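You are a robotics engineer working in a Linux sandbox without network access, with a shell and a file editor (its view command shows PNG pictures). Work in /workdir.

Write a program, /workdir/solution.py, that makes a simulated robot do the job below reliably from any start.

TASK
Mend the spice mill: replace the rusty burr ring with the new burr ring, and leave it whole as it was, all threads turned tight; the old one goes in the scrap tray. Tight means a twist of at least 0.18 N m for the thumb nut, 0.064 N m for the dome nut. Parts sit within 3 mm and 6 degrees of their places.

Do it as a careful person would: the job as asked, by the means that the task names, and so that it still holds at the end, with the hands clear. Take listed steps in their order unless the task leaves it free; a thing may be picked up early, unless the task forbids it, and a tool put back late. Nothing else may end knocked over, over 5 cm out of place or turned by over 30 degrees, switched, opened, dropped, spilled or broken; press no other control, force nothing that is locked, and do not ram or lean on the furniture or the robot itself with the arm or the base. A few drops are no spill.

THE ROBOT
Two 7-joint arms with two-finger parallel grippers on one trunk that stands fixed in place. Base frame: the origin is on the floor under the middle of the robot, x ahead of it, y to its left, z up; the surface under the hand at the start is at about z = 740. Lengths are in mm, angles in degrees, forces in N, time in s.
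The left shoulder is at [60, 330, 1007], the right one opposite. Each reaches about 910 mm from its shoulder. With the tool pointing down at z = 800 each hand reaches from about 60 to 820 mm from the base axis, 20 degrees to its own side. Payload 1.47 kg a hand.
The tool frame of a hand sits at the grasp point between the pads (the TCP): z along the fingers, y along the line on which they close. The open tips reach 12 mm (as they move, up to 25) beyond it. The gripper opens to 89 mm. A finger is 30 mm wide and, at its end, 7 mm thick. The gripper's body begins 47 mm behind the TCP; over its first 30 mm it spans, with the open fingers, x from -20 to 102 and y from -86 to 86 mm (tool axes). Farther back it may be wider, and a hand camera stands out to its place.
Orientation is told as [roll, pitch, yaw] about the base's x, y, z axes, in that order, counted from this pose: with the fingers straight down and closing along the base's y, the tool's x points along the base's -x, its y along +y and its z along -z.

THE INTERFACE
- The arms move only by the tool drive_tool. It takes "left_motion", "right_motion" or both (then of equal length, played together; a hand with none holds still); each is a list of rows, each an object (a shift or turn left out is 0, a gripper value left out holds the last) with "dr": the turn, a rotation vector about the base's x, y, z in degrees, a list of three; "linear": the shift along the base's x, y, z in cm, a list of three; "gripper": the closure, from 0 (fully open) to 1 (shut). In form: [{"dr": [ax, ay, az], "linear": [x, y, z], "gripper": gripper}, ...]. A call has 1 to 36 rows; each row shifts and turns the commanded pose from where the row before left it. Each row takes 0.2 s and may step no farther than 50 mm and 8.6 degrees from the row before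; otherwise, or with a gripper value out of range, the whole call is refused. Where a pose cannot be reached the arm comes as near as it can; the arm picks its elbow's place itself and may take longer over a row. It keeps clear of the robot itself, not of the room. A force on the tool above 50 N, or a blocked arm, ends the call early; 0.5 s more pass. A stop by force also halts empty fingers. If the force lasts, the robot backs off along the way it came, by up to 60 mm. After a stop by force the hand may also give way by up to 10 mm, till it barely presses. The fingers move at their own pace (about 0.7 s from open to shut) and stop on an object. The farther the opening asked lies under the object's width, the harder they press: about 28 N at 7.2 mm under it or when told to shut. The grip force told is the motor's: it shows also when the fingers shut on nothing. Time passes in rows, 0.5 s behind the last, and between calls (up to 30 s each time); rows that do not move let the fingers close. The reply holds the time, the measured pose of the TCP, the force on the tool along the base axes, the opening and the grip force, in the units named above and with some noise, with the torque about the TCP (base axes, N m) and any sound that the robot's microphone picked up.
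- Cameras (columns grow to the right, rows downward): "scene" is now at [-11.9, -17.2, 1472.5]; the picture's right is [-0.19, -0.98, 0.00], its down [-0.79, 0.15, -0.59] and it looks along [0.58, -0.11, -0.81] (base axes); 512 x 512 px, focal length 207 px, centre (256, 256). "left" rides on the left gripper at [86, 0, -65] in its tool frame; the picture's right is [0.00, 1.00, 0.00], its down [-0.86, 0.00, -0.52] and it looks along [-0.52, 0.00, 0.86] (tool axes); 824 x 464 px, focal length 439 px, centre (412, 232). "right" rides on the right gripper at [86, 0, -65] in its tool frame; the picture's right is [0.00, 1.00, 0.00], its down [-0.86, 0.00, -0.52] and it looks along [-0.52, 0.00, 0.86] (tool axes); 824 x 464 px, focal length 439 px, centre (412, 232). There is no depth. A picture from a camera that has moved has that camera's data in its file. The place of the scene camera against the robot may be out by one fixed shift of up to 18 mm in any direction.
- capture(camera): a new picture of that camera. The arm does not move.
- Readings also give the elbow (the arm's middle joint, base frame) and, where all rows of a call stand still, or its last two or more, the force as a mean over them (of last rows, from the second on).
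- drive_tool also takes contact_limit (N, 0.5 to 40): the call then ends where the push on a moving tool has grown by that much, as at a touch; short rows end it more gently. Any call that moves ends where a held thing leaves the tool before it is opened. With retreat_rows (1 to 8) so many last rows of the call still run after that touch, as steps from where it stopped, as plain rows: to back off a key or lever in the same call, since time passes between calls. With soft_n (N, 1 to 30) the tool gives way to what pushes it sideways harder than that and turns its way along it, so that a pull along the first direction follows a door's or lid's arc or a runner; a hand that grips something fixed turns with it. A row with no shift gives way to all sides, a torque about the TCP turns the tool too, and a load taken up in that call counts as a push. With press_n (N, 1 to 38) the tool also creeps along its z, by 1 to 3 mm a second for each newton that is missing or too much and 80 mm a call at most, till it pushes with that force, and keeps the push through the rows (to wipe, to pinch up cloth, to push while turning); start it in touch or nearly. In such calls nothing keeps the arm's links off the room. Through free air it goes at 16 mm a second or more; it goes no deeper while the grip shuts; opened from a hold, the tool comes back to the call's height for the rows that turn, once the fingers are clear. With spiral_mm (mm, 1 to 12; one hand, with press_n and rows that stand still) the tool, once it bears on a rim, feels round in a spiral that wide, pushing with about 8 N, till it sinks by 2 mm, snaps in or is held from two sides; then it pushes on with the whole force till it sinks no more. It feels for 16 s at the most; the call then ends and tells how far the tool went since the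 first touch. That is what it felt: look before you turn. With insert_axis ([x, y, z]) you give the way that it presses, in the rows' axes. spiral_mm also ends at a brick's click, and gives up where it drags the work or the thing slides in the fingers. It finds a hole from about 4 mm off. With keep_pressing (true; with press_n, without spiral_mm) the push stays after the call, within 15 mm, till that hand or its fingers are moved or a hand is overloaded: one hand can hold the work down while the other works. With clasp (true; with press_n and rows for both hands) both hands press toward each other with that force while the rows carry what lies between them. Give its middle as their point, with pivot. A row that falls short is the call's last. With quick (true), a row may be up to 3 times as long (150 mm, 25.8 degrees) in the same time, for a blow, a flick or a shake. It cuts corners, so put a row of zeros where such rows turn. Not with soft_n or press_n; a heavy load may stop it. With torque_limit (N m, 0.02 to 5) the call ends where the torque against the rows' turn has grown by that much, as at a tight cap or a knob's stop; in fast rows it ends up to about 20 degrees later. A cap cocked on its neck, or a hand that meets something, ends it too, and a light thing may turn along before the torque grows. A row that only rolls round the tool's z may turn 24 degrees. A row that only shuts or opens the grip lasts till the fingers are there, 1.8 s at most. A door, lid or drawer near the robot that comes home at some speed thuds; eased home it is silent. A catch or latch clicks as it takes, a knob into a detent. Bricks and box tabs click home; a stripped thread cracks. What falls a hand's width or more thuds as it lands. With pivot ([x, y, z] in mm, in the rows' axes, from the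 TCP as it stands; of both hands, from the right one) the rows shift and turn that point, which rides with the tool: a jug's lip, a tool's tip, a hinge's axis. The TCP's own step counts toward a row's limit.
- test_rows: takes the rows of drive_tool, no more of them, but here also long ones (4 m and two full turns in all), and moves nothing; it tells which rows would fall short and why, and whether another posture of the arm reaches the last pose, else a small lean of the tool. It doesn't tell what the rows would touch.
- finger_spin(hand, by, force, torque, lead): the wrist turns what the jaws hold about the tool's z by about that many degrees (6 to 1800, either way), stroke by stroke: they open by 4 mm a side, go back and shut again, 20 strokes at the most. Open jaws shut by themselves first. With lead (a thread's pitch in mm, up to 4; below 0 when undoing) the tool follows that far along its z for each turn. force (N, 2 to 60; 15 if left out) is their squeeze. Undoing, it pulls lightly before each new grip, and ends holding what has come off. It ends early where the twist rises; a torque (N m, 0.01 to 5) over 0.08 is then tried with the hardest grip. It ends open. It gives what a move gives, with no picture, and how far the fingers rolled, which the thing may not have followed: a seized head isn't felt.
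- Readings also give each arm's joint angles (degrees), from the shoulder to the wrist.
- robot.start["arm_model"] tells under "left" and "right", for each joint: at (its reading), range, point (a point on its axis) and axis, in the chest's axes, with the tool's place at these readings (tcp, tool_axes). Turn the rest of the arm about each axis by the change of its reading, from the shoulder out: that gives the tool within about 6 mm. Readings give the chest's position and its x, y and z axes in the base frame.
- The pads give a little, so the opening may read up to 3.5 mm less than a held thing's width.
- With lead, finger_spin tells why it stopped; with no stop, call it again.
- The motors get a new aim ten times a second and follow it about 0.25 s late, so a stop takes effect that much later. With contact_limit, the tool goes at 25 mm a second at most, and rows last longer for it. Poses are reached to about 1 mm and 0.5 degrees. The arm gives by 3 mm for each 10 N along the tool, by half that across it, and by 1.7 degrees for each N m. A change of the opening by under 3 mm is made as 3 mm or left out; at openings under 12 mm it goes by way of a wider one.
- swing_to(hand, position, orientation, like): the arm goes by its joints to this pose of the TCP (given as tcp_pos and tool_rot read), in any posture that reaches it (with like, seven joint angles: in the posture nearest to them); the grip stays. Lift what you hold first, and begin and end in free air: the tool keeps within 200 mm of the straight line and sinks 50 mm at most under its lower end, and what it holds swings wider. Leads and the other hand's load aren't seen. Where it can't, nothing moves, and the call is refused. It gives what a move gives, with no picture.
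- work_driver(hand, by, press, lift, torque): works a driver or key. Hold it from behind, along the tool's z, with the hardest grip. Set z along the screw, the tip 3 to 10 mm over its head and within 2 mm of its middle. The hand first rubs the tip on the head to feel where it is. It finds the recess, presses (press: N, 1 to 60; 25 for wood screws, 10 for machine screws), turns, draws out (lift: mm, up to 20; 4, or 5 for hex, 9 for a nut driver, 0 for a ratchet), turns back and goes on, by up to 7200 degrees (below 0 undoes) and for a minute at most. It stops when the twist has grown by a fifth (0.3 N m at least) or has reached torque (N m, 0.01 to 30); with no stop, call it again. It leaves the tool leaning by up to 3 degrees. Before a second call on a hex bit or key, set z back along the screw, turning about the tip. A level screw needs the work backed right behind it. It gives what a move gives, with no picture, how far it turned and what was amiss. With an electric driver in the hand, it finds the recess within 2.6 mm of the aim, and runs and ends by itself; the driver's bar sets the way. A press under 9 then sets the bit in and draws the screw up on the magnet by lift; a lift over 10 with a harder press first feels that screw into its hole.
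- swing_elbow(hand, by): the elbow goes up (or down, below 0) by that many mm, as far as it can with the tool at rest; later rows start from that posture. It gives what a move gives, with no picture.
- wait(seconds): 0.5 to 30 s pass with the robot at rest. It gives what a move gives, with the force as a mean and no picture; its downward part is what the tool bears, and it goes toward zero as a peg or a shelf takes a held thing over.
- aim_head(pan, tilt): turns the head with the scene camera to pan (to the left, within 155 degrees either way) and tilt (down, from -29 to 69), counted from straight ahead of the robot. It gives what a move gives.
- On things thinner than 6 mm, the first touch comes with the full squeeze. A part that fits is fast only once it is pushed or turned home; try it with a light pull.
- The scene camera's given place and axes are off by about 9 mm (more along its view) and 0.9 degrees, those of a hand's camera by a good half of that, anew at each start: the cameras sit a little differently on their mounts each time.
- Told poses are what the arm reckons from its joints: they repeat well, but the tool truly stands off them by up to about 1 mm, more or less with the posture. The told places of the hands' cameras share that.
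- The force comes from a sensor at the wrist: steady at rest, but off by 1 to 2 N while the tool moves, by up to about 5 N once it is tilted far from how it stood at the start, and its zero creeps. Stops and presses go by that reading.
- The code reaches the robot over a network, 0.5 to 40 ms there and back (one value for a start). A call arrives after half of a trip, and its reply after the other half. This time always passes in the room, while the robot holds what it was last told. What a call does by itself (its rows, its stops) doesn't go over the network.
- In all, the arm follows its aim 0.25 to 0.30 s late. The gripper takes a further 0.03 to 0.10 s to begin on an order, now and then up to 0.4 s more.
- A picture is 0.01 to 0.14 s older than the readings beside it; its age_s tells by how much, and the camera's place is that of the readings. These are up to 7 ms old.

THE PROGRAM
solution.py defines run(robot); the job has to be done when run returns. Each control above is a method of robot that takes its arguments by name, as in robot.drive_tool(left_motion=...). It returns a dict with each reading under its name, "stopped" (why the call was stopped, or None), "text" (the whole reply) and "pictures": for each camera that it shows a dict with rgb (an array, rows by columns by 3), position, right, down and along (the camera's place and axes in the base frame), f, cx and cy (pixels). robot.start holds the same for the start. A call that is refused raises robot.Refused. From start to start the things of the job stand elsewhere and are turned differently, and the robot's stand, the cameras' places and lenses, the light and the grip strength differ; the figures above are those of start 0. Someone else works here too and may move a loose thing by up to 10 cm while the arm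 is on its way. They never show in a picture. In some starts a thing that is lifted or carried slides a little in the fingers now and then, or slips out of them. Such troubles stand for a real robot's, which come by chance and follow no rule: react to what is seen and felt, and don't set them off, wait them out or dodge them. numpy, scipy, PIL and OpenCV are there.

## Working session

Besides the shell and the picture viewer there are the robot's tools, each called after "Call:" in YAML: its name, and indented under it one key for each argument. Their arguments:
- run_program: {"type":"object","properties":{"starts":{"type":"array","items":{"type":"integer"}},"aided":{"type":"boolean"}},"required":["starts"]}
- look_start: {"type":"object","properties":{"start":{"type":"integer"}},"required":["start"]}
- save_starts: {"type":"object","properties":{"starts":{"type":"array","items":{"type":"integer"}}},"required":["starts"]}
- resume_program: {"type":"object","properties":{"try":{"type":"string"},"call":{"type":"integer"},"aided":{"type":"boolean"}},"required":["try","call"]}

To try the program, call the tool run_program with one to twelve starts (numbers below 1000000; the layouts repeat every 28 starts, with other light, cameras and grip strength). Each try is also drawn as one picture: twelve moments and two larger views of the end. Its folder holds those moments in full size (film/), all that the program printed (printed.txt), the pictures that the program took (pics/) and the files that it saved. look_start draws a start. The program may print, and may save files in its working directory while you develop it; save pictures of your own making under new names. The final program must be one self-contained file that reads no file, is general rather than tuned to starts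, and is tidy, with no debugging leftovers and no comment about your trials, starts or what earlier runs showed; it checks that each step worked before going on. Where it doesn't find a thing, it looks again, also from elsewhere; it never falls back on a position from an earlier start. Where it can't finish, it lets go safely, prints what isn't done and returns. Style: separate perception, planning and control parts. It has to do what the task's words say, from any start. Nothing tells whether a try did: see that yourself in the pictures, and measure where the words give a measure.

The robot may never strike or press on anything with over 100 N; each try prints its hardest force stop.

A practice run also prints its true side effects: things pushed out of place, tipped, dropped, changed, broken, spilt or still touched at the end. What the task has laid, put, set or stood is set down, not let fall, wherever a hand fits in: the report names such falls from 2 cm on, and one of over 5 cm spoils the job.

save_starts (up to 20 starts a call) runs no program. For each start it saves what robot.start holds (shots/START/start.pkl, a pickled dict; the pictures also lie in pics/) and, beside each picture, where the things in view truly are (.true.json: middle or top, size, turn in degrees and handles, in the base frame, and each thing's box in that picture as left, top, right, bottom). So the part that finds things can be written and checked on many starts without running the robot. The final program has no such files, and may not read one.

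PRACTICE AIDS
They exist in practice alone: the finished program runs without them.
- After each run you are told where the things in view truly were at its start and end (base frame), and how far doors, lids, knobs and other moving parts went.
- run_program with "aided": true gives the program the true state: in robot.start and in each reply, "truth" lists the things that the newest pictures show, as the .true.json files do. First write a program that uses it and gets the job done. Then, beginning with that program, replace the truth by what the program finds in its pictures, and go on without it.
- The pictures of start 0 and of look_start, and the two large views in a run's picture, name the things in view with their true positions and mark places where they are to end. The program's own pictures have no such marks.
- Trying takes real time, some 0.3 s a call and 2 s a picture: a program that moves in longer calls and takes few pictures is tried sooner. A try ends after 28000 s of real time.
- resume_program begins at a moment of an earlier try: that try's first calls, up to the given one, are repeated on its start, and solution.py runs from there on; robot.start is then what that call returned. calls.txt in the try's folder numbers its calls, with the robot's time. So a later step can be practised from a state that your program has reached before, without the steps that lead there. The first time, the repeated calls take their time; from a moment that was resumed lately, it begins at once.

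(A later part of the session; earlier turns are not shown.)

```bash
cd /workdir; cat src/g_job.py
```

```text
# ======================================================================================
# The job
# ======================================================================================

Step = collections.namedtuple('Step', 'name action')


class Job:
    """The steps of the repair. Each picks up from the present state, so that it can be tried again."""

    TRIES = 10

    def __init__(self, robot):
        rig = Rig(robot)
        self.hands = [Hand(rig, 'left'), Hand(rig, 'right')]
        self.scene = scene = Scene(self.hands)
        self.planner = Planner(scene)
        self.holder = self.last_looker = self.picked_up_at = None
        self.crank_yaw = 0.0
        upper_parts = [scene.dome_nut, scene.crank, *scene.thumb_nuts, scene.hopper]
        self.steps = [Step('look over the mill and the table', self.survey),
                      *map(self.taking_off, [*upper_parts, scene.old_ring]),
                      *map(self.putting_on, [scene.new_ring, *reversed(upper_parts)]),
                      Step('clear the hands', self.clear_hands)]

    def taking_off(self, part):
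        return Step(f'take off the {part.name}', functools.partial(self.take_off, part))

    def putting_on(self, part):
        return Step(f'put on the {part.name}', functools.partial(self.put_on, part))

    def run(self):
        failures = collections.Counter()
        while self.steps and failures[self.steps[0]] < self.TRIES:
            step = self.steps[0]
            if self.attempt(step):
                self.steps.remove(step)
                continue
            failures[step] += 1
            if failures[step] % 3 == 0:
                self.attempt(Step('start the step afresh', self.put_back))
        if not self.steps:
            print('The mill is mended, and the rusty ring is in the scrap tray.')
            return
        if self.scene.table:
            for action in (self.park_loads, self.park_loads, self.put_back, self.clear_hands):
                self.attempt(Step('let go safely', action))
        print('Not done:', '; '.join(step.name for step in self.steps))

    def attempt(self, step):
        try:
            for hand in self.free_hands():
                hand.loosen()
            step.action()
        except (Trouble, self.hands[0].rig.robot.Refused) as trouble:
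            print(f'Trying to {step.name}: {trouble}.')
            return False
        return True

    # ---- moving about

    def travel(self, hand, goal, gap=None):
        if hand.flipped:
            hand.swing_home()
        hand.follow(self.planner.route(hand, goal, hand.gap if gap is None else gap), gap)

    def send_home(self, hand):
        if not hand.at(hand.arm.home, 10):
            self.travel(hand, hand.arm.home)

    def employ(self, hand):
        """Makes room for a hand, and sees to it that its camera is calibrated."""
        for other in self.hands:
            if other is not hand and other is not self.holder:
                self.send_home(other)
        if not hand.camera.calibrated:
            self.calibrate(hand)
        return hand

    def free_hands(self):
        return [hand for hand in self.hands if hand is not self.holder]

    # ---- looking

    def survey(self):
        hand, scene = self.hands[0], self.scene
        for each in reversed(self.hands):
            each.set_gap(FULL_GAP)
            each.swing_home()
        scene.assume_whole_mill(shift(600, 0, TABLE_HEIGHT + BOX_HEIGHT))
        views = [self.find_mill(hand)]
        scene.map_table([])
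        round_views = self.calibrate(hand)
        if not scene.find_crank(round_views):
            raise Trouble('the crank was not seen')
        self.crank_yaw = yaw_of(scene.crank.pose) - yaw_of(scene.mill.pose)
        scene.learn_colours(round_views)
        centre = scene.mill.pose[:3, 3]
        views += round_views + self.look_round(hand, centre - [170, 0, BOX_HEIGHT], (260, 100))
        scene.map_table(views)
        for thing in (scene.tray, scene.new_ring):
            if not scene.find(thing, views, centre, 350):
                views += self.search_for(hand, thing, centre)
        scene.map_table(views)
        self.planner.share_work()

    def find_mill(self, hand):
        """Looks down from high above till the mill is in view."""
        for x, y in ((470, 70), (470, -120), (470, 260), (330, 70), (600, 70)):
            hand.go(hand.arm.within_reach(hand.arm.facing([x, y, 1120], 50)), slack=10)
            hand.ease()
            view = hand.look()
            if self.scene.find_mill(view, [x + 130, y]):
                return view
        raise Trouble('the mill was not seen')

    def calibrate(self, hand):
        views = []
        for tool in self.planner.views_round_mill(hand):
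            self.travel(hand, tool, FULL_GAP)
            views.append(hand.look())
        if not self.scene.calibrate(views):
            self.regain_mill(hand)
            raise Trouble('the mill was not where it had been seen')
        self.last_looker = hand
        return views

    def look_round(self, hand, place, rolls, height=250):
        views = []
        for tool in self.planner.lookouts(hand, place, rolls, height):
            self.travel(hand, tool, None if hand.load else FULL_GAP)
            views.append(hand.look())
        return views

    def look_closely(self, hand, thing, place):
        return self.look_round(hand, place, (90, 180, 270), max(110, 3 * thing.shape.radius))

    def search_for(self, hand, thing, centre):
        """Looks for a loose thing from more and more sides of a place, then from close by; returns the views."""
        scene, views, shunned = self.scene, [], []
        thing.lost = True
        for offset in ((0, 0), (-150, 0), (150, 0), (0, 120), (0, -90)):
            views += self.look_round(hand, np.array([*(centre[:2] + offset), scene.table.height]), (100, 220))
            for _ in range(2 if views else 0):
                guess = scene.seek(thing, views[-4:], centre, 350, shunned)
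                if guess.support < 0.32:
                    break
                place = apply(guess.pose, thing.mark)
                close = self.look_closely(hand, thing, place)
                if close and scene.find(thing, close, place, 25, guess.pose):
                    return views + close
                shunned.append(place)
        thing.fallen = isinstance(thing, Part) and not thing.fallen
        raise Trouble(f'the {thing.name} was not found')

    def recover(self, part):
        """Finds a part that has fallen or was moved, and stands it upright."""
        self.park_loads(part)
        for _ in range(16):
            if not (part.lost or part.fallen):
                return
            if self.holder:
                self.back_off_crank(self.holder)
                self.scene.crank.fallen = True
            if part.lost or part.mounted:
                self.search_for(self.employ(self.hands[0]), part, part.centre)
            else:
                self.turn_over(part)
        raise Trouble(f'the {part.name} could not be stood upright')

    def turn_over(self, part):
        """Takes a fallen part up and leaves it in the open, as upright as the hand can turn it."""
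        if part.carrier is None:
            try:
                choice = self.planner.grip_to_turn_over(part)
            except Trouble:
                return self.make_room(part)
            self.pick_up(part, choice)
        self.park(part.carrier, part)
        part.lost = True

    def make_room(self, part):
        """Moves a neighbour away from a fallen part that can't be got at; that part is then looked at anew."""
        try:
            neighbour, choice = self.planner.neighbour_to_move(part)
            self.pick_up(neighbour, choice)
            self.park(choice.hand, neighbour)
        finally:
            part.lost = True

    def regain_mill(self, hand):
        hand.go(hand.arm.within_reach(raised(hand.aim, 1120 - hand.aim[2, 3])), slack=10)
        self.find_mill(hand)

    def check_mill(self, hand):
        """Looks at the mill from where the hand is, and from another side if that fails."""
        scene, start = self.scene, hand.aim.copy()
        view = hand.look()
        if not scene.refit_mill(view):
            self.travel(hand, hand.arm.within_reach(self.planner.views_round_mill(hand)[1] @ shift(z=-60)))
            if not scene.refit_mill(hand.look()):
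                self.regain_mill(hand)
                raise Trouble('the mill was not where it had been seen')
            self.travel(hand, start)
        self.last_looker = hand
        return view

    # ---- holding the crank, so that the spindle stands still

    def steady_crank(self):
        """Has one hand hold the crank's knob, once the other has seen where that is."""
        hand, views = self.employ(self.planner.worker), []
        for tool in self.planner.views_round_mill(hand)[3::-1]:
            self.travel(hand, tool, FULL_GAP)
            views.append(self.check_mill(hand))
            if self.scene.find_crank(views):
                self.send_home(hand)
                return self.hold_crank(self.scene.other_hand(hand))
        raise Trouble('the crank was not seen')

    def hold_crank(self, hand):
        tool = cheapest(self.planner.holds(hand), 'hold the crank').tool
        self.travel(hand, tool @ shift(z=-70), 50)
        if hand.feel_to(tool, 5, 0) > 4 or not hand.close_on([24], 6):
            self.back_off_crank(hand)
            raise Trouble('the knob of the crank was not between the fingers')
        self.holder = hand

    def back_off_crank(self, hand):
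        hand.set_gap(50)
        hand.go(hand.aim @ shift(z=-70), 20, slack=5)
        self.holder = None
        self.send_home(hand)

    # ---- taking parts off

    def take_off(self, part):
        self.recover(part)
        if part.mounted:
            self.free(part)
        if part.carrier is None:
            self.pick_up(part, self.grip_on_table(part))
        hand = part.carrier
        if part is self.scene.old_ring:
            self.scrap(hand, part)
        else:
            self.park(hand, part)
        self.check_place(hand, part)

    def free(self, part):
        """Takes a part off the mill and lifts it clear."""
        scene, planner = self.scene, self.planner
        self.picked_up_at = None
        if part is scene.dome_nut and not self.holder:
            self.steady_crank()
        if isinstance(part, Nut):
            hand, height = self.employ(planner.hands_for(part)[0]), self.height_of(part)
            start = self.close_on_mill(hand, part, lambda: planner.stroke_end(hand, part, -1, height))
            Strokes(hand, part, start, 1, np.clip(part.turns - height, 0, part.turns)).undo()
        else:
            _, hand, grip = planner.grip_on_mill(part)
            self.close_on_mill(self.employ(hand), part, lambda: part.pose @ grip)
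            if self.holder:
                self.back_off_crank(self.holder)
            hand.take(part)
            if tilt_of(part.pose) > 6:
                hand.feel_to(upright(part.pose[:3, 3] + UP, yaw_of(part.pose)) @ inverse(part.local), 8, 0)
        if not hand.lift(part.rise - self.height_of(part), 20):
            hand.feel_to(raised(hand.aim, -self.height_of(part)), 5, 20)
            hand.release(part.pose, part.base)
            raise Trouble(f'the {part.name} caught on the mill')

    @staticmethod
    def height_of(part):
        return part.pose[2, 3] - part.seat[2, 3]

    def close_on_mill(self, hand, part, grip_pose):
        """Looks at the mill from over a mounted part, then grips the part; returns the tool's pose."""
        self.travel(hand, raised(grip_pose(), HOVER), part.opening)
        self.check_mill(hand)
        tool = hand.arm.within_reach(grip_pose(), 4)
        hand.go(hand.arm.within_reach(raised(tool, HOVER - 10)))
        hand.tare()
        if hand.feel_to(tool, 5, 6) > 2.5 or not hand.close_on(part.widths):
            hand.set_gap(part.opening)
            raise Trouble(f'the {part.name} was not between the fingers')
        return tool

    def set_down(self, hand, tool, carrier=None):
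        """Lowers the held part till it stands, and lets go; keeps hold if it doesn't land where it should."""
        part = hand.load
        hand.go(hand.arm.within_reach(raised(tool, HOVER - 15)))
        short = hand.feel_to(raised(tool, -8), 3, 16)
        if not 1 < short < 15:
            hand.go(hand.arm.within_reach(raised(tool, HOVER)), 15, slack=3)
            return False
        hand.release(tool @ part.local, carrier)
        hand.go(hand.arm.within_reach(raised(tool, HOVER)), 15, slack=3)
        return True

    def park(self, hand, part):
        shunned = []
        for _ in range(3):
            spot = self.planner.parking(hand, part, inverse(part.local), self.planner.reserved(part), shunned)
            tool = cheapest([spot], f'put the {part.name} down').tool
            place = tool @ part.local
            self.travel(hand, raised(tool, HOVER))
            self.scene.refit_held(part, hand.look())
            if self.set_down(hand, place @ inverse(part.local)):
                return
            shunned.append(place[:3, 3])
        raise Trouble(f'the {part.name} found no footing on the table')

    def park_loads(self, kept=None):
        for hand in self.hands:
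            if hand.load not in (None, kept):
                self.park(hand, hand.load)

    def scrap(self, hand, ring):
        scene, tray = self.scene, self.scene.tray
        if tray.lost:
            self.search_for(hand, tray, tray.centre)
        tool = cheapest(self.planner.tray_spots(hand, inverse(ring.local)), 'reach the tray').tool
        place = inverse(tray.pose) @ tool @ ring.local
        self.travel(hand, raised(tool, HOVER + 15))
        view = hand.look()
        scene.refit_held(ring, view)
        if not scene.refit(tray, view):
            tray.lost = True
            raise Trouble('the tray was not where it had been seen')
        if not self.set_down(hand, tray.pose @ place @ inverse(ring.local)):
            raise Trouble('the ring found no footing in the tray')

    def check_place(self, hand, part):
        """Makes sure by eye, from more sides if need be, that a part stands where it was set down."""
        scene = self.scene
        if scene.refit(part, hand.look()):
            return
        if not any(scene.refit(part, view) for view in self.look_closely(hand, part, part.centre)):
            part.lost = part.fallen = True
            raise Trouble(f'the {part.name} was not seen where it had been set down')

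    # ---- putting parts on

    def grip_on_table(self, part, onward=False):
        """Chooses a grip on a loose part; one that none of its grips can get at is dealt with as if it had fallen."""
        try:
            return self.planner.grip_on_table(part, onward)
        except Trouble:
            part.fallen = True
            raise

    def pick_up(self, part, choice):
        """Takes a loose part up with a chosen hand and grip, after a look at whether it is still there."""
        _, hand, grip = choice
        self.travel(self.employ(hand), raised(part.pose @ grip, HOVER), part.opening)
        if not self.scene.refit(part, hand.look()):
            part.lost = part.fallen = True
            raise Trouble(f'the {part.name} was not where it had been seen')
        tool = part.pose @ grip
        hand.go(hand.arm.within_reach(raised(tool, HOVER - 10)))
        if hand.feel_to(tool, 5, 6) > 2.5 or not hand.close_on(part.widths):
            hand.set_gap(part.opening)
            self.planner.failed_grips.append(tool)
            part.lost = part.fallen = True
            raise Trouble(f'the {part.name} was not between the fingers')
        hand.take(part)
        self.picked_up_at = tool
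        hand.go(hand.arm.within_reach(raised(tool, HOVER / 2)), 8, slack=3)

    def put_back(self):
        """Returns a part to where it was picked up; it is then looked at anew, and taken in another way."""
        for hand in self.hands:
            if hand.load and self.picked_up_at is not None:
                part, tool = hand.load, self.picked_up_at
                self.travel(hand, raised(tool, HOVER))
                if self.set_down(hand, tool):
                    self.planner.failed_grips.append(tool)
                    part.lost = part.fallen = True

    def put_on(self, part):
        scene = self.scene
        self.recover(part)
        if part is scene.dome_nut and (part.mounted or not self.holder):
            self.steps[:0] = [self.taking_off(part), self.putting_on(scene.crank)]
            raise Trouble('the crank has to be seated anew, as it sags while nothing holds it')
        if part.mounted:
            self.free(part)
        for _ in range(3):
            if part.carrier is None:
                self.fetch(part)
            if part.well_held:
                break
            self.lay_aside(part.carrier, part)
        else:
            raise Trouble(f'found no good grip on the {part.name}')
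        hand = part.carrier
        self.insert(hand, part)
        if isinstance(part, Nut):
            self.screw_down(hand, part)
        else:
            if part is scene.crank:
                self.bring_crank_round(hand)
            hand.release(upright(part.seat[:3, 3], yaw_of(part.pose)), part.base)
        hand.go(hand.arm.within_reach(raised(hand.aim, HOVER)), 15, slack=3)
        self.check_seat(hand, part)

    def fetch(self, part):
        """Takes a part up with a hand that has seen, with nothing in it, where the part is to go."""
        scene, choice = self.scene, self.grip_on_table(part, onward=True)
        hand = self.employ(choice.hand)
        if part in (scene.new_ring, scene.crank) or (part is scene.hopper and hand is not self.last_looker):
            above = pose(apply(scene.mill.pose, [0, 0, 128])) @ attitude(yaw_of(scene.mill.pose) + 180)
            self.travel(hand, above, 50)
            if not scene.refit_spindle(self.check_mill(hand)):
                raise Trouble('the spindle was not seen standing in the mill')
        self.pick_up(part, choice)

    def lay_aside(self, hand, part):
        """Puts a part down for a better grip; for the ring there is room on the mill's box."""
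        if part is not self.scene.new_ring:
            return self.park(hand, part)
        mill, tool = self.scene.mill, self.planner.ledge(hand, inverse(part.local))
        place = inverse(mill.pose) @ tool @ part.local
        self.travel(hand, raised(tool, HOVER))
        self.scene.refit_held(part, self.check_mill(hand))
        if not self.set_down(hand, mill.pose @ place @ inverse(part.local)):
            raise Trouble('the ring found no footing on the box')

    def seat_pose(self, hand, part):
        """The tool's pose with the held part where it is to be brought: on its seat, or where its thread begins."""
        scene, grip = self.scene, inverse(part.local)
        if isinstance(part, Nut):
            start = self.planner.stroke_end(hand, part, 1)
            frame = raised(part.seat, part.turns)
            return frame @ turn('z', yaw_of(start) - yaw_of(frame @ grip)) @ grip
        if part is scene.crank:
            wanted = yaw_of(scene.mill.pose) + self.crank_yaw
            return min(alike(part.seat, 60), key=lambda frame: abs(wrap(yaw_of(frame) - wanted))) @ grip
        return cheapest((Choice(self.planner.effort(hand, frame @ grip, part.rise)
                                + 0.3 * (part is scene.hopper and angle_between(frame, part.seat) > 90), hand, frame @ grip)
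                         for frame in alike(part.seat, part.period)), f'bring the {part.name} to the mill').tool

    def insert(self, hand, part):
        """Lowers the held part onto the mill, feeling for its way where it sticks."""
        scene = self.scene
        rise = part.rise - (part.turns if isinstance(part, Nut) else 0)
        self.travel(hand, raised(self.seat_pose(hand, part), rise))
        view = hand.look()
        scene.refit_held(part, view)
        if not part.well_held:
            raise Trouble(f'the {part.name} has slid in the fingers')
        if not scene.refit_mill(view):
            self.check_mill(hand)
        if part.base is scene.spindle:
            scene.refit_spindle(view)
        tool = self.seat_pose(hand, part)
        offset = (scene.spindle.pose - scene.mill.pose)[:3, 3] * (part is scene.new_ring)
        hand.go(hand.arm.within_reach(pose(offset) @ raised(tool, rise), 4), 10)
        hand.tare()
        if not self.sink(hand, part, tool):
            hand.lift(rise - (hand.pose - tool)[2, 3], 20)
            raise Trouble(f'the {part.name} did not go onto its seat')

    def sink(self, hand, part, tool):
        def left():
            return (hand.pose - tool)[2, 3]

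        hand.feel_to(raised(tool, -4), 3, part.depth + 8)
        for width in (3, 4, 5):
            if left() < 2.5:
                break
            hand.spiral(width)
            if part is self.scene.crank and 2.5 <= left() < 9:
                self.feel_for_hexagon(hand, left)
        return left() < 2.5

    def feel_for_hexagon(self, hand, left):
        """Swings the crank to and fro on the spindle's hexagon, bearing on it lightly, till it drops."""
        axis = pose(self.scene.crank.pose[:3, 3])
        for angle in (6, -12, 18, -24, 30, -36):
            goal = axis @ turn('z', angle) @ inverse(axis) @ hand.aim
            hand.drive(hand.rows(hand.aim, goal, 1) + [STILL], press_n=3, insert_axis=[0, 0, -1])
            if left() < 2.5:
                return

    def bring_crank_round(self, hand):
        """Turns the crank and the spindle back to where the crank pointed, and hands the knob to the other hand."""
        scene = self.scene
        axis = pose(scene.crank.pose[:3, 3])
        angle = wrap(yaw_of(scene.mill.pose) + self.crank_yaw - yaw_of(scene.crank.pose))
        if abs(angle) > 4:
            hand.circle(axis, angle, 3)
        self.hold_crank(scene.other_hand(hand))

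    def screw_down(self, hand, nut):
        """Starts the nut on its thread as it is held, then takes it by its middle and turns it home."""
        hand.load = None
        nut.put(raised(nut.seat, nut.turns / 2), nut.base)
        hand.circle(nut.seat, -60, 7)
        start = hand.arm.within_reach(self.planner.stroke_end(hand, nut, 1, nut.turns), 4)
        strokes = Strokes(hand, nut, start, -1, nut.turns)
        twist = strokes.do_up()
        hand.set_gap(nut.opening)
        if strokes.turns < nut.turns - 0.8:
            raise Trouble(f'the {nut.name} jammed after {strokes.turns:.1f} turns')
        nut.put(nut.seat, nut.base)
        print(f'The {nut.name} is tight at {twist:.2f} N m after {strokes.turns:.1f} turns.')

    def check_seat(self, hand, part):
        """Makes sure by eye, from more sides if need be, that a part sits in its place."""
        scene, view = self.scene, self.check_mill(hand)
        seen = scene.see_on_seat(part, view)
        if seen.support < 0.45:
            seen = best_of(scene.see_on_seat(part, other) for other in self.look_closely(hand, part, part.centre))
        if seen.support < 0.45:
            part.lost = part.fallen = True
            raise Trouble(f'the {part.name} was not seen on its seat')
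        askew = part is scene.hopper and abs(wrap(yaw_of(seen.pose) - yaw_of(part.seat), part.period)) > 3.5
        if askew or seen.pose[2, 3] - part.seat[2, 3] > 2.8:
            part.put(seen.pose, part.base)
            raise Trouble(f'the {part.name} does not sit in its place')
        if part is scene.new_ring:
            scene.refit_spindle(view)

    # ---- the end

    def clear_hands(self):
        for hand in self.free_hands():
            self.send_home(hand)
        if self.holder:
            self.back_off_crank(self.holder)


def run(robot):
    Job(robot).run()
```

```bash
cd /workdir; cat src/b_things.py
```

```text
# ======================================================================================
# The things of the job. The mill's frame lies on its axis, in the top of the wooden box;
# a part's frame lies on its axis, in its underside.
# ======================================================================================

TABLE_HEIGHT = 740.0
BOX_HEIGHT = 82.0
STUDS = ((52.0, 52.0), (-52.0, -52.0))
LEDGES = ((-40.0, 40.0), (40.0, -40.0))
STUD_HEIGHT = 18.0
PLATE = 4.0
BOSS_TOP = 72.0
HUB_HEIGHT = 7.0
SPINDLE_TOP = 90.5
SOCKET_DEPTH = 12.0
RING_HEIGHT = 26.0
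KNOB = np.array([-80.0, 0.0, 26.0])
TRAY_FLOOR = 4.0
PADS = shift(z=17)


def dome_profile(radius, z0, z1):
    return [(radius * np.cos(a), z0 + (z1 - z0) * np.sin(a)) for a in np.radians([0, 20, 40, 60, 80])]


def rounded_rectangle(x, y, radius):
    arc = circle(radius, 16)
    corners = np.roll(rectangle(radius - x, x - radius, radius - y, y - radius), -1, 0)
    return np.concatenate([arc[np.arange(4 * k, 4 * k + 5) % 16] + corner for k, corner in enumerate(corners)])


def box_shape():
    wall, socket = circle(66 / np.cos(np.radians(wrap(np.arange(24) * 15.0, 90))), 24), hexagon(44.8, 24)
    socket = np.roll(socket, 2, 0)
    shape = loft([(wall, 8 - BOX_HEIGHT), (wall, 0), (socket, 0), (socket, -SOCKET_DEPTH)])
    return shape + prism(rectangle(-80, 80, -80, 80), -BOX_HEIGHT, 8 - BOX_HEIGHT)


def hopper_shape():
    shape = prism(rectangle(-65, 65, -65, 65), 0, PLATE)
    for stud in STUDS:
        shape += lathe([(4, PLATE - 0.1), (4, PLATE + 0.05)], 16).placed(shift(*stud))
    shape += lathe([(30.5, PLATE), (30.5, 23.5), (43, 50), (43, 56), (39.8, 56), (28, 23.5), (28, PLATE)], 40, True)
    shape += prism(rectangle(-40, 40, -5.1, 5.1), 51, 55.9)
    return shape + lathe([(11, 48), (11, BOSS_TOP), (5.6, BOSS_TOP), (5.6, 48)], 24, True)


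def crank_shape():
    hub, hole = circle(11, 24, 30), hexagon(8.8, 24)
    shape = loft([(hub, 0), (hub, 6.7), (hole, 6.7), (hole, 0)], True)
    shape += prism(rectangle(-88, -8, -7, 7), 0.6, 5.8)
    knob = lathe([(5.8, 5.8), (5.8, 10.8), (12, 18.4)] + dome_profile(12, 32.8, 39.8), 24)
    return shape + knob.placed(shift(KNOB[0]))


def spindle_shape():
    shank = hexagon(8.2, 24)
    cone, shaft, thread, tip = (circle(radius, 24, 30) for radius in (14.5, 5, 3, 2.7))
    return loft([(cone, -SOCKET_DEPTH), (shaft, 9), (shaft, 73), (shank, 73), (shank, 78), (thread, 78),
                 (thread, SPINDLE_TOP - 0.7), (tip, SPINDLE_TOP)])


BOX = box_shape()
STUD = lathe([(3, 0), (3, STUD_HEIGHT - 0.7), (2.7, STUD_HEIGHT)], 16)
HOPPER = hopper_shape()
CRANK = crank_shape()
SPINDLE = spindle_shape()
SHANK = prism(hexagon(8.2), 73.5, 78)
SPINDLE_THREAD = lathe([(3, 78), (3, SPINDLE_TOP)])
THUMB_NUT = lathe([(6.3, 0), (6.3, 4), (13.2, 4), (13.2, 14), (3.25, 14), (3.25, 0)], 32, True)
DOME_NUT = lathe([(11.7, 0), (11.7, 12)] + dome_profile(11.2, 12, 20)[1:], 24)
RING = loft([(hexagon(44, 36), 0), (hexagon(44, 36), RING_HEIGHT), (circle(18.6, 36, 30), RING_HEIGHT),
             (circle(15, 36, 30), 0)], True)
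TRAY = loft([(rounded_rectangle(60 - inset, 50 - inset, 12.5 - inset), z) for inset, z in (
    (9, 0), (4, 1.5), (1, 5), (0, 10), (0, 25), (3, 25), (3, 12), (4, 8), (7, 5), (11, TRAY_FLOOR))])


def tip_depth(gap):
    """How far the fingertips reach beyond the TCP at this opening."""
    return float(np.interp(gap, [0, 14, 25, 36, 49, 67, 89], [24.3, 25.4, 25.1, 24.5, 23.2, 19.4, 12.2]))


def finger_profile(gap):
    """A finger's outer side as (y, z) in the tool's frame, from its knuckle to its tip."""
    tip, inner, knuckle = tip_depth(gap), gap / 2 - 0.5, float(np.interp(gap, [30, 89], [68, 88]))
    return np.array([(knuckle, -70), (knuckle, tip - 58), (inner + 18, tip - 42), (inner + 14, tip - 18),
                     (inner + 8.5, tip - 17), (inner + 8.5, tip)])


def finger_shape(gap):
    """Both fingers with their knuckles in the tool's frame."""
    finger = loft([(rectangle(-15.5, 15.5, gap / 2 - 0.5, outer), z) for outer, z in finger_profile(gap)])
    return finger + finger.placed(turn('z', 180))


def room_for_fingers(points, gap):
    """How far points in the tool's frame keep, at the least, from the fingers and from the space between them."""
    (x, y, z), (outer, depth) = points.T, finger_profile(gap).T
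    return np.max([np.abs(x) - 15.5, np.abs(y) - np.interp(z, depth, outer), z - depth[-1]], 0).min(initial=np.inf)


@functools.lru_cache(None)
def hand_shape(gap):
    """The fingers, the gripper's body with its camera, and the wrist."""
    shape = finger_shape(gap)
    for x0, x1, y, z0, z1 in ((-24, 24, 48, -150, -46), (-52, -20, 25, -110, -75), (20, 102, 18, -85, -50),
                              (-45, 45, 45, -300, -150)):
        shape += prism(rectangle(x0, x1, -y, y), z0, z1)
    return shape


class Thing:
    """Something in the scene. It lies by itself, or rides on a carrier: another thing or a hand.

    It looks the same after a turn by its period; 0 stands for any turn. A lost thing has to be looked for,
    and a fallen one may not be standing upright. Its mark is the point to look at.
    """

    def __init__(self, name, shape, period):
        self.name, self.shape, self.period = name, shape, period
        self.mark = shape.middle
        self.carrier = self.local = None
        self.lost = self.fallen = False

    @property
    def swing(self):
        """How far to either side it is worth looking for its turn."""
        return min(self.period / 2, 45)

    @property
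    def known(self):
        return self.local is not None and not self.lost

    @property
    def pose(self):
        return self.local if self.carrier is None else self.carrier.pose @ self.local

    @property
    def centre(self):
        return apply(self.pose, self.shape.middle)

    def put(self, frame, carrier=None):
        self.carrier, self.lost = carrier, False
        self.local = frame if carrier is None else inverse(carrier.pose) @ frame


# Where a fallen part can be taken: the pads close along the frame's y, on the width.
Handle = collections.namedtuple('Handle', 'frame width')
ENDWAYS = turn('x', 90)
ANY_SIDE = [turn('y', tilt) for tilt in (0, 45, 90, 130, 180)]


class Part(Thing):
    """A part that comes off the mill.

    It sits on its base at a height, meets it on the way down within its depth of that seat, and is well
    clear of it when lifted by its rise. Its grips are poses of the tool in its own frame, with its girth
    between the pads. Spare grips can move it about, but not bring it to its seat. After a fall it may rest
    in any of its lies, or on its base in any of its perches, and is taken by one of its handles.
    """

    PLAY = 14.0

    def __init__(self, name, shape, period, base, height, depth, rise, girth, grips, spare_grips, lies, handles):
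        super().__init__(name, shape, period)
        self.base, self.height, self.depth, self.rise = base, height, depth, rise
        self.girth, self.grips, self.spare_grips = girth, grips, spare_grips
        self.lies, self.handles, self.perches = lies, handles, [np.eye(4)]
        self.mark = handles[0].frame[:3, 3]
        self.colour = None

    @property
    def widths(self):
        """The least and the most that it may measure between the pads."""
        widths = [handle.width for handle in self.handles] if self.fallen else [self.girth]
        return min(widths), max(widths)

    @property
    def opening(self):
        return self.widths[1] + self.PLAY

    @property
    def seat(self):
        return self.base.pose @ shift(z=self.height)

    @property
    def mounted(self):
        return self.carrier is self.base

    @property
    def well_held(self):
        """Whether the hand that carries it has it nearly as in one of its grips."""
        held = inverse(self.local)
        return any(abs(tilt_of(held) - tilt_of(grip)) < 7 and np.linalg.norm(((held - grip) @ PADS)[:3, 3] * [2, 2, 1]) < 7
                   for grip in self.grips)

    def resting(self, frame, *more):
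        """A frame of the part, shifted so that it lies over the origin, with any more points on or above z = 0."""
        lowest = apply(frame, np.concatenate([self.shape.corners, *more]))[:, 2].min()
        return shift(*-apply(frame, self.shape.middle)[:2], -lowest) @ frame

    def passes_between_fingers(self, grip):
        x, y, z = apply(inverse(grip), self.shape.points).T
        return not np.any((np.abs(x) < 17) & (np.abs(y) > self.opening / 2 - 2) & (z < tip_depth(self.opening) - 1))


class Nut(Part):
    """A nut with a 1 mm thread, whose turns are also the mm from where the thread begins to the seat.

    It is turned in strokes of a span, and home to a firm twist, well above the one that counts as tight.
    """

    PLAY = 10.0

    def __init__(self, name, shape, base, height, depth, girth, waist, lies, turns, span, tight, firm):
        self.grip_height = waist + 20
        grips = [shift(z=self.grip_height) @ attitude(yaw) for yaw in range(0, 360, 30)]
        spare_grips = [shift(z=waist) @ attitude(yaw, lean) @ shift(8, 0, -21)
                       for lean in (0, 25) for yaw in range(0, 360, 30)]
        handles = [Handle(shift(z=waist), girth), Handle(shift(z=waist) @ ENDWAYS, 2 * shape.middle[2])]
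        super().__init__(name, shape, 0, base, height, depth, depth + 18, girth, grips, spare_grips, lies, handles)
        self.turns, self.span, self.tight, self.firm = turns, span, tight, firm


def ring_grips(*leans):
    """Grips on two flats of a ring. Only with the hand leant well over does the spindle pass the gripper's body."""
    return [shift(z=RING_HEIGHT) @ attitude(yaw, lean) @ shift(0.15 * min(lean, 40), 0, max(-10 - lean / 4, -17))
            for lean in leans for yaw in range(30, 390, 60)]


RING_HANDLES = [Handle(shift(z=13), 50), Handle(upright([0, 0, 13], 30), 44), Handle(shift(z=13) @ ENDWAYS, RING_HEIGHT)]
HOPPER_HANDLES = [Handle(upright([0, 0, 64], yaw), 22) for yaw in (0, 60, 120)]
CRANK_HANDLES = [Handle(upright(KNOB, 90), 24), Handle(pose(KNOB), 24), Handle(shift(-35, 0, 3), 14),
                 Handle(shift(-35, 0, 3) @ ENDWAYS, 5.2)]
HOPPER_LIES = [np.eye(4), turn('x', 113), turn('y', 113)]
CRANK_LIES = [np.eye(4), turn('y', -2.6) @ turn('x', 76), turn('y', -2.6) @ turn('x', -76)]
CRANK_PERCHES = [shift(-11) @ turn('y', -sag) @ shift(11) for sag in (2, 10, 18, 26)]
```

```bash
cd /workdir; cat src/f_control.py
```

```text
# ======================================================================================
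# Control: the hands
# ======================================================================================

SQUEEZE = 9.0
STILL = {}


class Slip(Trouble):
    """A held part has left the fingers."""


class Rig:
    """The robot and its latest readings."""

    def __init__(self, robot):
        self.robot, self.readings = robot, dict(robot.start)

    def call(self, control, **arguments):
        reply = getattr(self.robot, control)(**arguments)
        self.readings.update(reply)
        return reply


def grip_row(gap):
    return {'gripper': float(np.clip(1 - gap / FULL_GAP, 0, 1))}


def rows_along(poses):
    return [{'linear': ((there - here)[:3, 3] / 10).tolist(), 'dr': turn_between(here, there).tolist()}
            for here, there in zip(poses, poses[1:])]


class Hand:
    """One arm with its gripper and camera. Its aim is the pose that it was last told to take."""

    def __init__(self, rig, side):
        self.rig, self.side = rig, side
        self.arm = Arm(rig.readings, side)
        self.camera = Camera()
        self.aim = self.pose
        self.load = None
        self.zero = np.zeros(4)

    def read(self, name):
        return np.array(self.rig.readings[f'{self.side}_{name}'], float)

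    @property
    def pose(self):
        rotation = Rotation.from_euler('xyz', self.read('tool_rot'), degrees=True).as_matrix()
        return pose(self.read('tcp_pos'), rotation) @ turn('y', 180)

    @property
    def gap(self):
        return float(self.read('finger_gap'))

    @property
    def push(self):
        return self.read('contact_force') - self.zero[:3]

    @property
    def twist(self):
        """The torque on the tool about the upright."""
        return float(self.read('torque')[2] - self.zero[3])

    @property
    def shape(self):
        return hand_shape(round(self.gap))

    @property
    def flipped(self):
        """Whether the wrist has gone over to the posture in which it reaches less."""
        joints = self.read('joint angles')
        return joints[5] < 0 or abs(joints[4]) > 115

    def look(self):
        picture = self.rig.call('capture', camera=self.side)['pictures'][self.side]
        return View(picture, self.camera, self.read('tcp_pos'), self.gap)

    def drive(self, rows, **options):
        """Plays rows; returns why they were stopped, or None."""
        for first in range(0, len(rows), 36):
            reply = self.rig.call('drive_tool', **{f'{self.side}_motion': rows[first:first + 36]}, **options)
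            if reply['stopped']:
                break
        for row in rows:
            rotation = Rotation.from_rotvec(row.get('dr', [0, 0, 0]), degrees=True).as_matrix()
            self.aim = pose(self.aim[:3, 3] + 10 * np.array(row.get('linear', [0, 0, 0])), rotation @ self.aim[:3, :3])
        if reply['stopped'] or 'press_n' in options or 'out of reach' in reply['text'] or not self.at(self.aim, 4):
            self.aim = self.pose
        self.check_load()
        return reply['stopped']

    def holds(self, least, most):
        """Whether the shut fingers stand as on something of a width between these."""
        return max(least - SQUEEZE / 2, 2) < self.gap < most + 4

    def check_load(self):
        part = self.load
        if part and not self.holds(part.widths[0], FULL_GAP):
            part.put(part.pose)
            self.load, part.lost, part.fallen = None, True, True
            raise Slip(f'the {part.name} slipped out of the fingers')

    def rows(self, start, goal, step):
        return rows_along([start, *self.arm.path(start, goal, step)])

    def at(self, goal, slack=1.2):
        return distance(self.pose, goal) < slack and angle_between(self.pose, goal) < 0.7 * slack

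    def go(self, goal, step=30.0, slack=1.2, **options):
        """Moves straight through free air, and makes sure that the tool got there."""
        for attempt in range(4):
            if self.at(goal, slack if attempt else 0.5):
                return
            if attempt == 2:
                self.ease()
            if attempt:
                self.aim = self.pose
            stopped = self.drive(self.rows(self.aim, goal, step) + [STILL], **options)
            if stopped and 'force' in stopped:
                raise Trouble(f'the {self.side} hand met something on its way')
        if not self.at(goal, 2.5 * slack):
            raise Trouble(f'the {self.side} hand did not get where it was sent')

    def follow(self, corners, gap=None):
        """Travels up, across and down, feeling its way on the last stretch."""
        up, over, goal = corners
        step = 22.0 if self.load else 35.0
        if not self.at(up, 3):
            self.go(up, step, 3)
        if gap is not None:
            self.set_gap(gap)
        self.go(over, step, 3)
        self.ease()
        if distance(over, goal) > 70:
            self.go(self.arm.within_reach(raised(goal, 60)), step, 3)
        self.go(goal, 5, contact_limit=10)

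    def swing(self, goal, joints):
        """Goes by the joints to a pose, in the posture nearest to the given one."""
        angles = Rotation.from_matrix((goal @ turn('y', 180))[:3, :3]).as_euler('xyz', degrees=True)
        try:
            self.rig.call('swing_to', hand=self.side, position=goal[:3, 3].tolist(), orientation=angles.tolist(),
                          like=[float(joint) for joint in joints])
        except self.rig.robot.Refused:
            return False
        self.aim = goal.copy() if self.at(goal, 1) else self.pose
        self.check_load()
        return True

    def ease(self):
        """Brings an elbow that has drifted sideways back up, in small steps that leave the tool in place."""
        drift = np.inf
        for _ in range(6):
            joints = self.read('joint angles')
            if not 20 < abs(joints[2]) < drift - 2:
                return
            drift = abs(joints[2])
            joints[[0, 2]] += np.clip(joints[2], -20, 20) * np.array([1, -1])
            if not self.swing(self.aim, joints):
                return

    def swing_home(self):
        """Goes from any start to the home pose, by a way that stays high."""
        home, side = self.arm.home, self.arm.side
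        self.go(self.arm.within_reach(raised(self.aim, max(home[2, 3] + 40 - self.aim[2, 3], 0))), slack=30)
        joints = [-side * self.arm.azimuth(home[:3, 3]), -35, 0, 125, 0, 95, -120]
        for _ in range(5):
            if self.swing(raised(home, 40), joints):
                break
            self.drive([{'linear': ((raised(home, 40) - self.aim)[:3, 3] / 200).tolist()}] * 8)
        self.go(home, slack=3)

    def set_gap(self, gap):
        if abs(gap - self.gap) > 1.5:
            self.drive([grip_row(gap)])

    def close_on(self, widths, squeeze=SQUEEZE):
        """Shuts the fingers; tells whether something of one of these widths is between them."""
        self.drive([grip_row(min(widths) - squeeze)])
        return self.holds(min(widths), max(widths))

    def take(self, part):
        """From now on the part rides in this hand, and its loss is noticed."""
        part.put(part.pose, self)
        self.load = part

    def release(self, frame, carrier=None):
        part, self.load = self.load, None
        part.put(frame, carrier)
        self.set_gap(part.opening)

    def feel_to(self, goal, limit, slow):
        """Moves toward a goal, slowly on the last stretch, till it touches; returns how far it stopped short."""
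        goal = self.arm.within_reach(goal, 4)
        for attempt in range(5):
            before, way = self.pose, (goal - self.aim)[:3, 3]
            near, rows = self.aim, []
            if attempt == 0 and np.linalg.norm(way) > slow + 4:
                near = pose(goal[:3, 3] - slow * unit(way), goal[:3, :3])
                rows = self.rows(self.aim, near, 4.5)
            stopped = self.drive(rows + self.rows(near, goal, 1.2), contact_limit=limit)
            if not stopped or distance(self.pose, goal) < 1 or (attempt and distance(before, self.pose) < 1):
                break
        return distance(self.pose, goal)

    def lift(self, height, limit):
        """Pulls straight up; tells whether nothing held the hand back."""
        goal = self.arm.within_reach(raised(self.aim, height), 4)
        for _ in range(3):
            stopped = self.drive(self.rows(self.aim, goal, 3 if limit > 5 else 1.5) + [STILL], contact_limit=limit)
            if not stopped or 'force' in stopped:
                break
        return distance(self.pose, goal) < 3

    def spiral(self, width):
        """Feels round for the hole that the held part goes into."""
        self.drive([STILL] * 3, press_n=6, spiral_mm=width, insert_axis=[0, 0, -1])

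    def circle(self, centre, degrees, step):
        """Takes the tool round the upright through a centre."""
        axis, count = pose(centre[:3, 3]), int(np.ceil(abs(degrees) / step))
        poses = [axis @ turn('z', degrees * k / count) @ inverse(axis) @ self.aim for k in range(count + 1)]
        self.drive(rows_along(poses))

    def roll_rows(self, degrees, step):
        """Rows that turn the tool about its own axis; anticlockwise as seen from above counts up."""
        count = int(np.ceil(abs(degrees) / step))
        return [{'dr': (-self.aim[:3, 2] * degrees / count).tolist()} for _ in range(count)]

    def tare(self):
        """Takes the sensor's zero from the last readings; the hand has to be at rest in free air."""
        self.zero = np.array([*self.read('contact_force'), self.read('torque')[2]])

    def loosen(self):
        """Opens fingers that are shut on something which the hand doesn't carry."""
        if not self.load and self.read('grip_force') > 8:
            self.set_gap(self.gap + 10)


class Strokes:
    """Turns a nut stroke by stroke, anticlockwise (way 1) or clockwise (-1), from the tool's pose at a start.

    The hand follows the thread up or down by a travel in mm, and moves to the nut's axis where it feels a push.
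    """

    def __init__(self, hand, nut, start, way, travel):
        self.hand, self.nut, self.start, self.way, self.travel = hand, nut, start.copy(), way, travel
        self.turned = 0.0

    @property
    def done(self):
        """How far the present stroke has come."""
        middle = self.way * self.nut.span / 2
        return self.way * (middle + wrap(yaw_of(self.hand.aim) - yaw_of(self.start) - middle))

    @property
    def turns(self):
        return (self.turned + self.done) / 360

    def count(self, turns):
        return int(turns * 360 / self.nut.span)

    def roll(self, angle, gap, step=22.0, goal=None, **options):
        """Sets the fingers, rolls to an angle of the stroke and on to any goal; tells whether a twist stopped it."""
        hand = self.hand
        for _ in range(4):
            degrees = self.way * (angle - self.done)
            ending = [STILL] if goal is None else hand.rows(hand.aim @ turn('z', -degrees), goal, 5)
            stopped = hand.drive([grip_row(gap), *hand.roll_rows(degrees, step), *ending], **options)
            if not stopped or 'torque' in stopped:
                return bool(stopped)
            if 'force' in stopped:
                break
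        raise Trouble(f'the hand was held up while turning the {self.nut.name}')

    def advance(self, angle, squeeze=SQUEEZE, step=22.0, **options):
        twisted = self.roll(angle, self.nut.girth - squeeze, step, **options)
        if not self.hand.holds(*self.nut.widths):
            raise Trouble(f'the {self.nut.name} is not between the fingers')
        return twisted

    def go_back(self):
        """Opens the fingers and returns to the start of a stroke."""
        push = self.hand.push * [1, 1, 0]
        if np.linalg.norm(push) > 2.5:
            self.start[:3, 3] += unit(push) * min(0.15 * np.linalg.norm(push), 1.2)
        self.turned += self.done
        self.roll(0, self.nut.girth + 8, goal=raised(self.start, self.way * min(self.turned / 360, self.travel)))

    def undo(self):
        """Unscrews till a light pull lifts the nut off; it is then in the hand."""
        hand, nut = self.hand, self.nut
        for _ in range(self.count(nut.turns + 4)):
            self.advance(nut.span)
            height = nut.turns - self.travel + min(self.turns, self.travel)
            nut.put(upright(nut.seat[:3, 3] + height * UP, yaw_of(hand.aim)), nut.base)
            if self.turns > nut.turns + 0.6 and self.pull():
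                return
            self.go_back()
        raise Trouble(f'the {nut.name} does not come off')

    def pull(self):
        hand, nut, before = self.hand, self.nut, self.hand.aim.copy()
        frame = nut.pose
        hand.take(nut)
        if hand.lift(14, 3.5):
            return True
        hand.load = None
        nut.put(frame, nut.base)
        hand.go(before, 3, slack=2)
        return False

    def do_up(self):
        """Screws on with an easy grip, briskly at first and then feeling for the seat; returns the last twist."""
        hand, nut = self.hand, self.nut
        for _ in range(self.count(nut.turns + 3)):
            self.go_back()
            if self.turns + nut.span / 360 < nut.turns - 0.7:
                felt = self.advance(nut.span, 6) or hand.twist > 0.15
            else:
                hand.close_on(nut.widths, 6)
                felt = self.advance(nut.span, 6, 7, torque_limit=0.08) or hand.twist > 0.1
            twist = felt and self.tighten()
            if twist:
                return twist
        raise Trouble(f'the {nut.name} does not come tight')

    def tighten(self):
        """Turns on in small steps with a hard grip; returns the twist once it is firm, or None if it stays slack."""
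        nut, twists = self.nut, [0.0]
        for _ in range(24):
            if self.done > nut.span - 2:
                self.go_back()
            self.advance(self.done + 3)
            twists.append(self.hand.twist)
            if min(twists[-2:]) > nut.firm or min(twists[-8:]) > nut.tight + 0.03:
                return min(twists[-2:])
            if len(twists) > 8 and max(twists[-8:]) < 0.05:
                break
        return None
```

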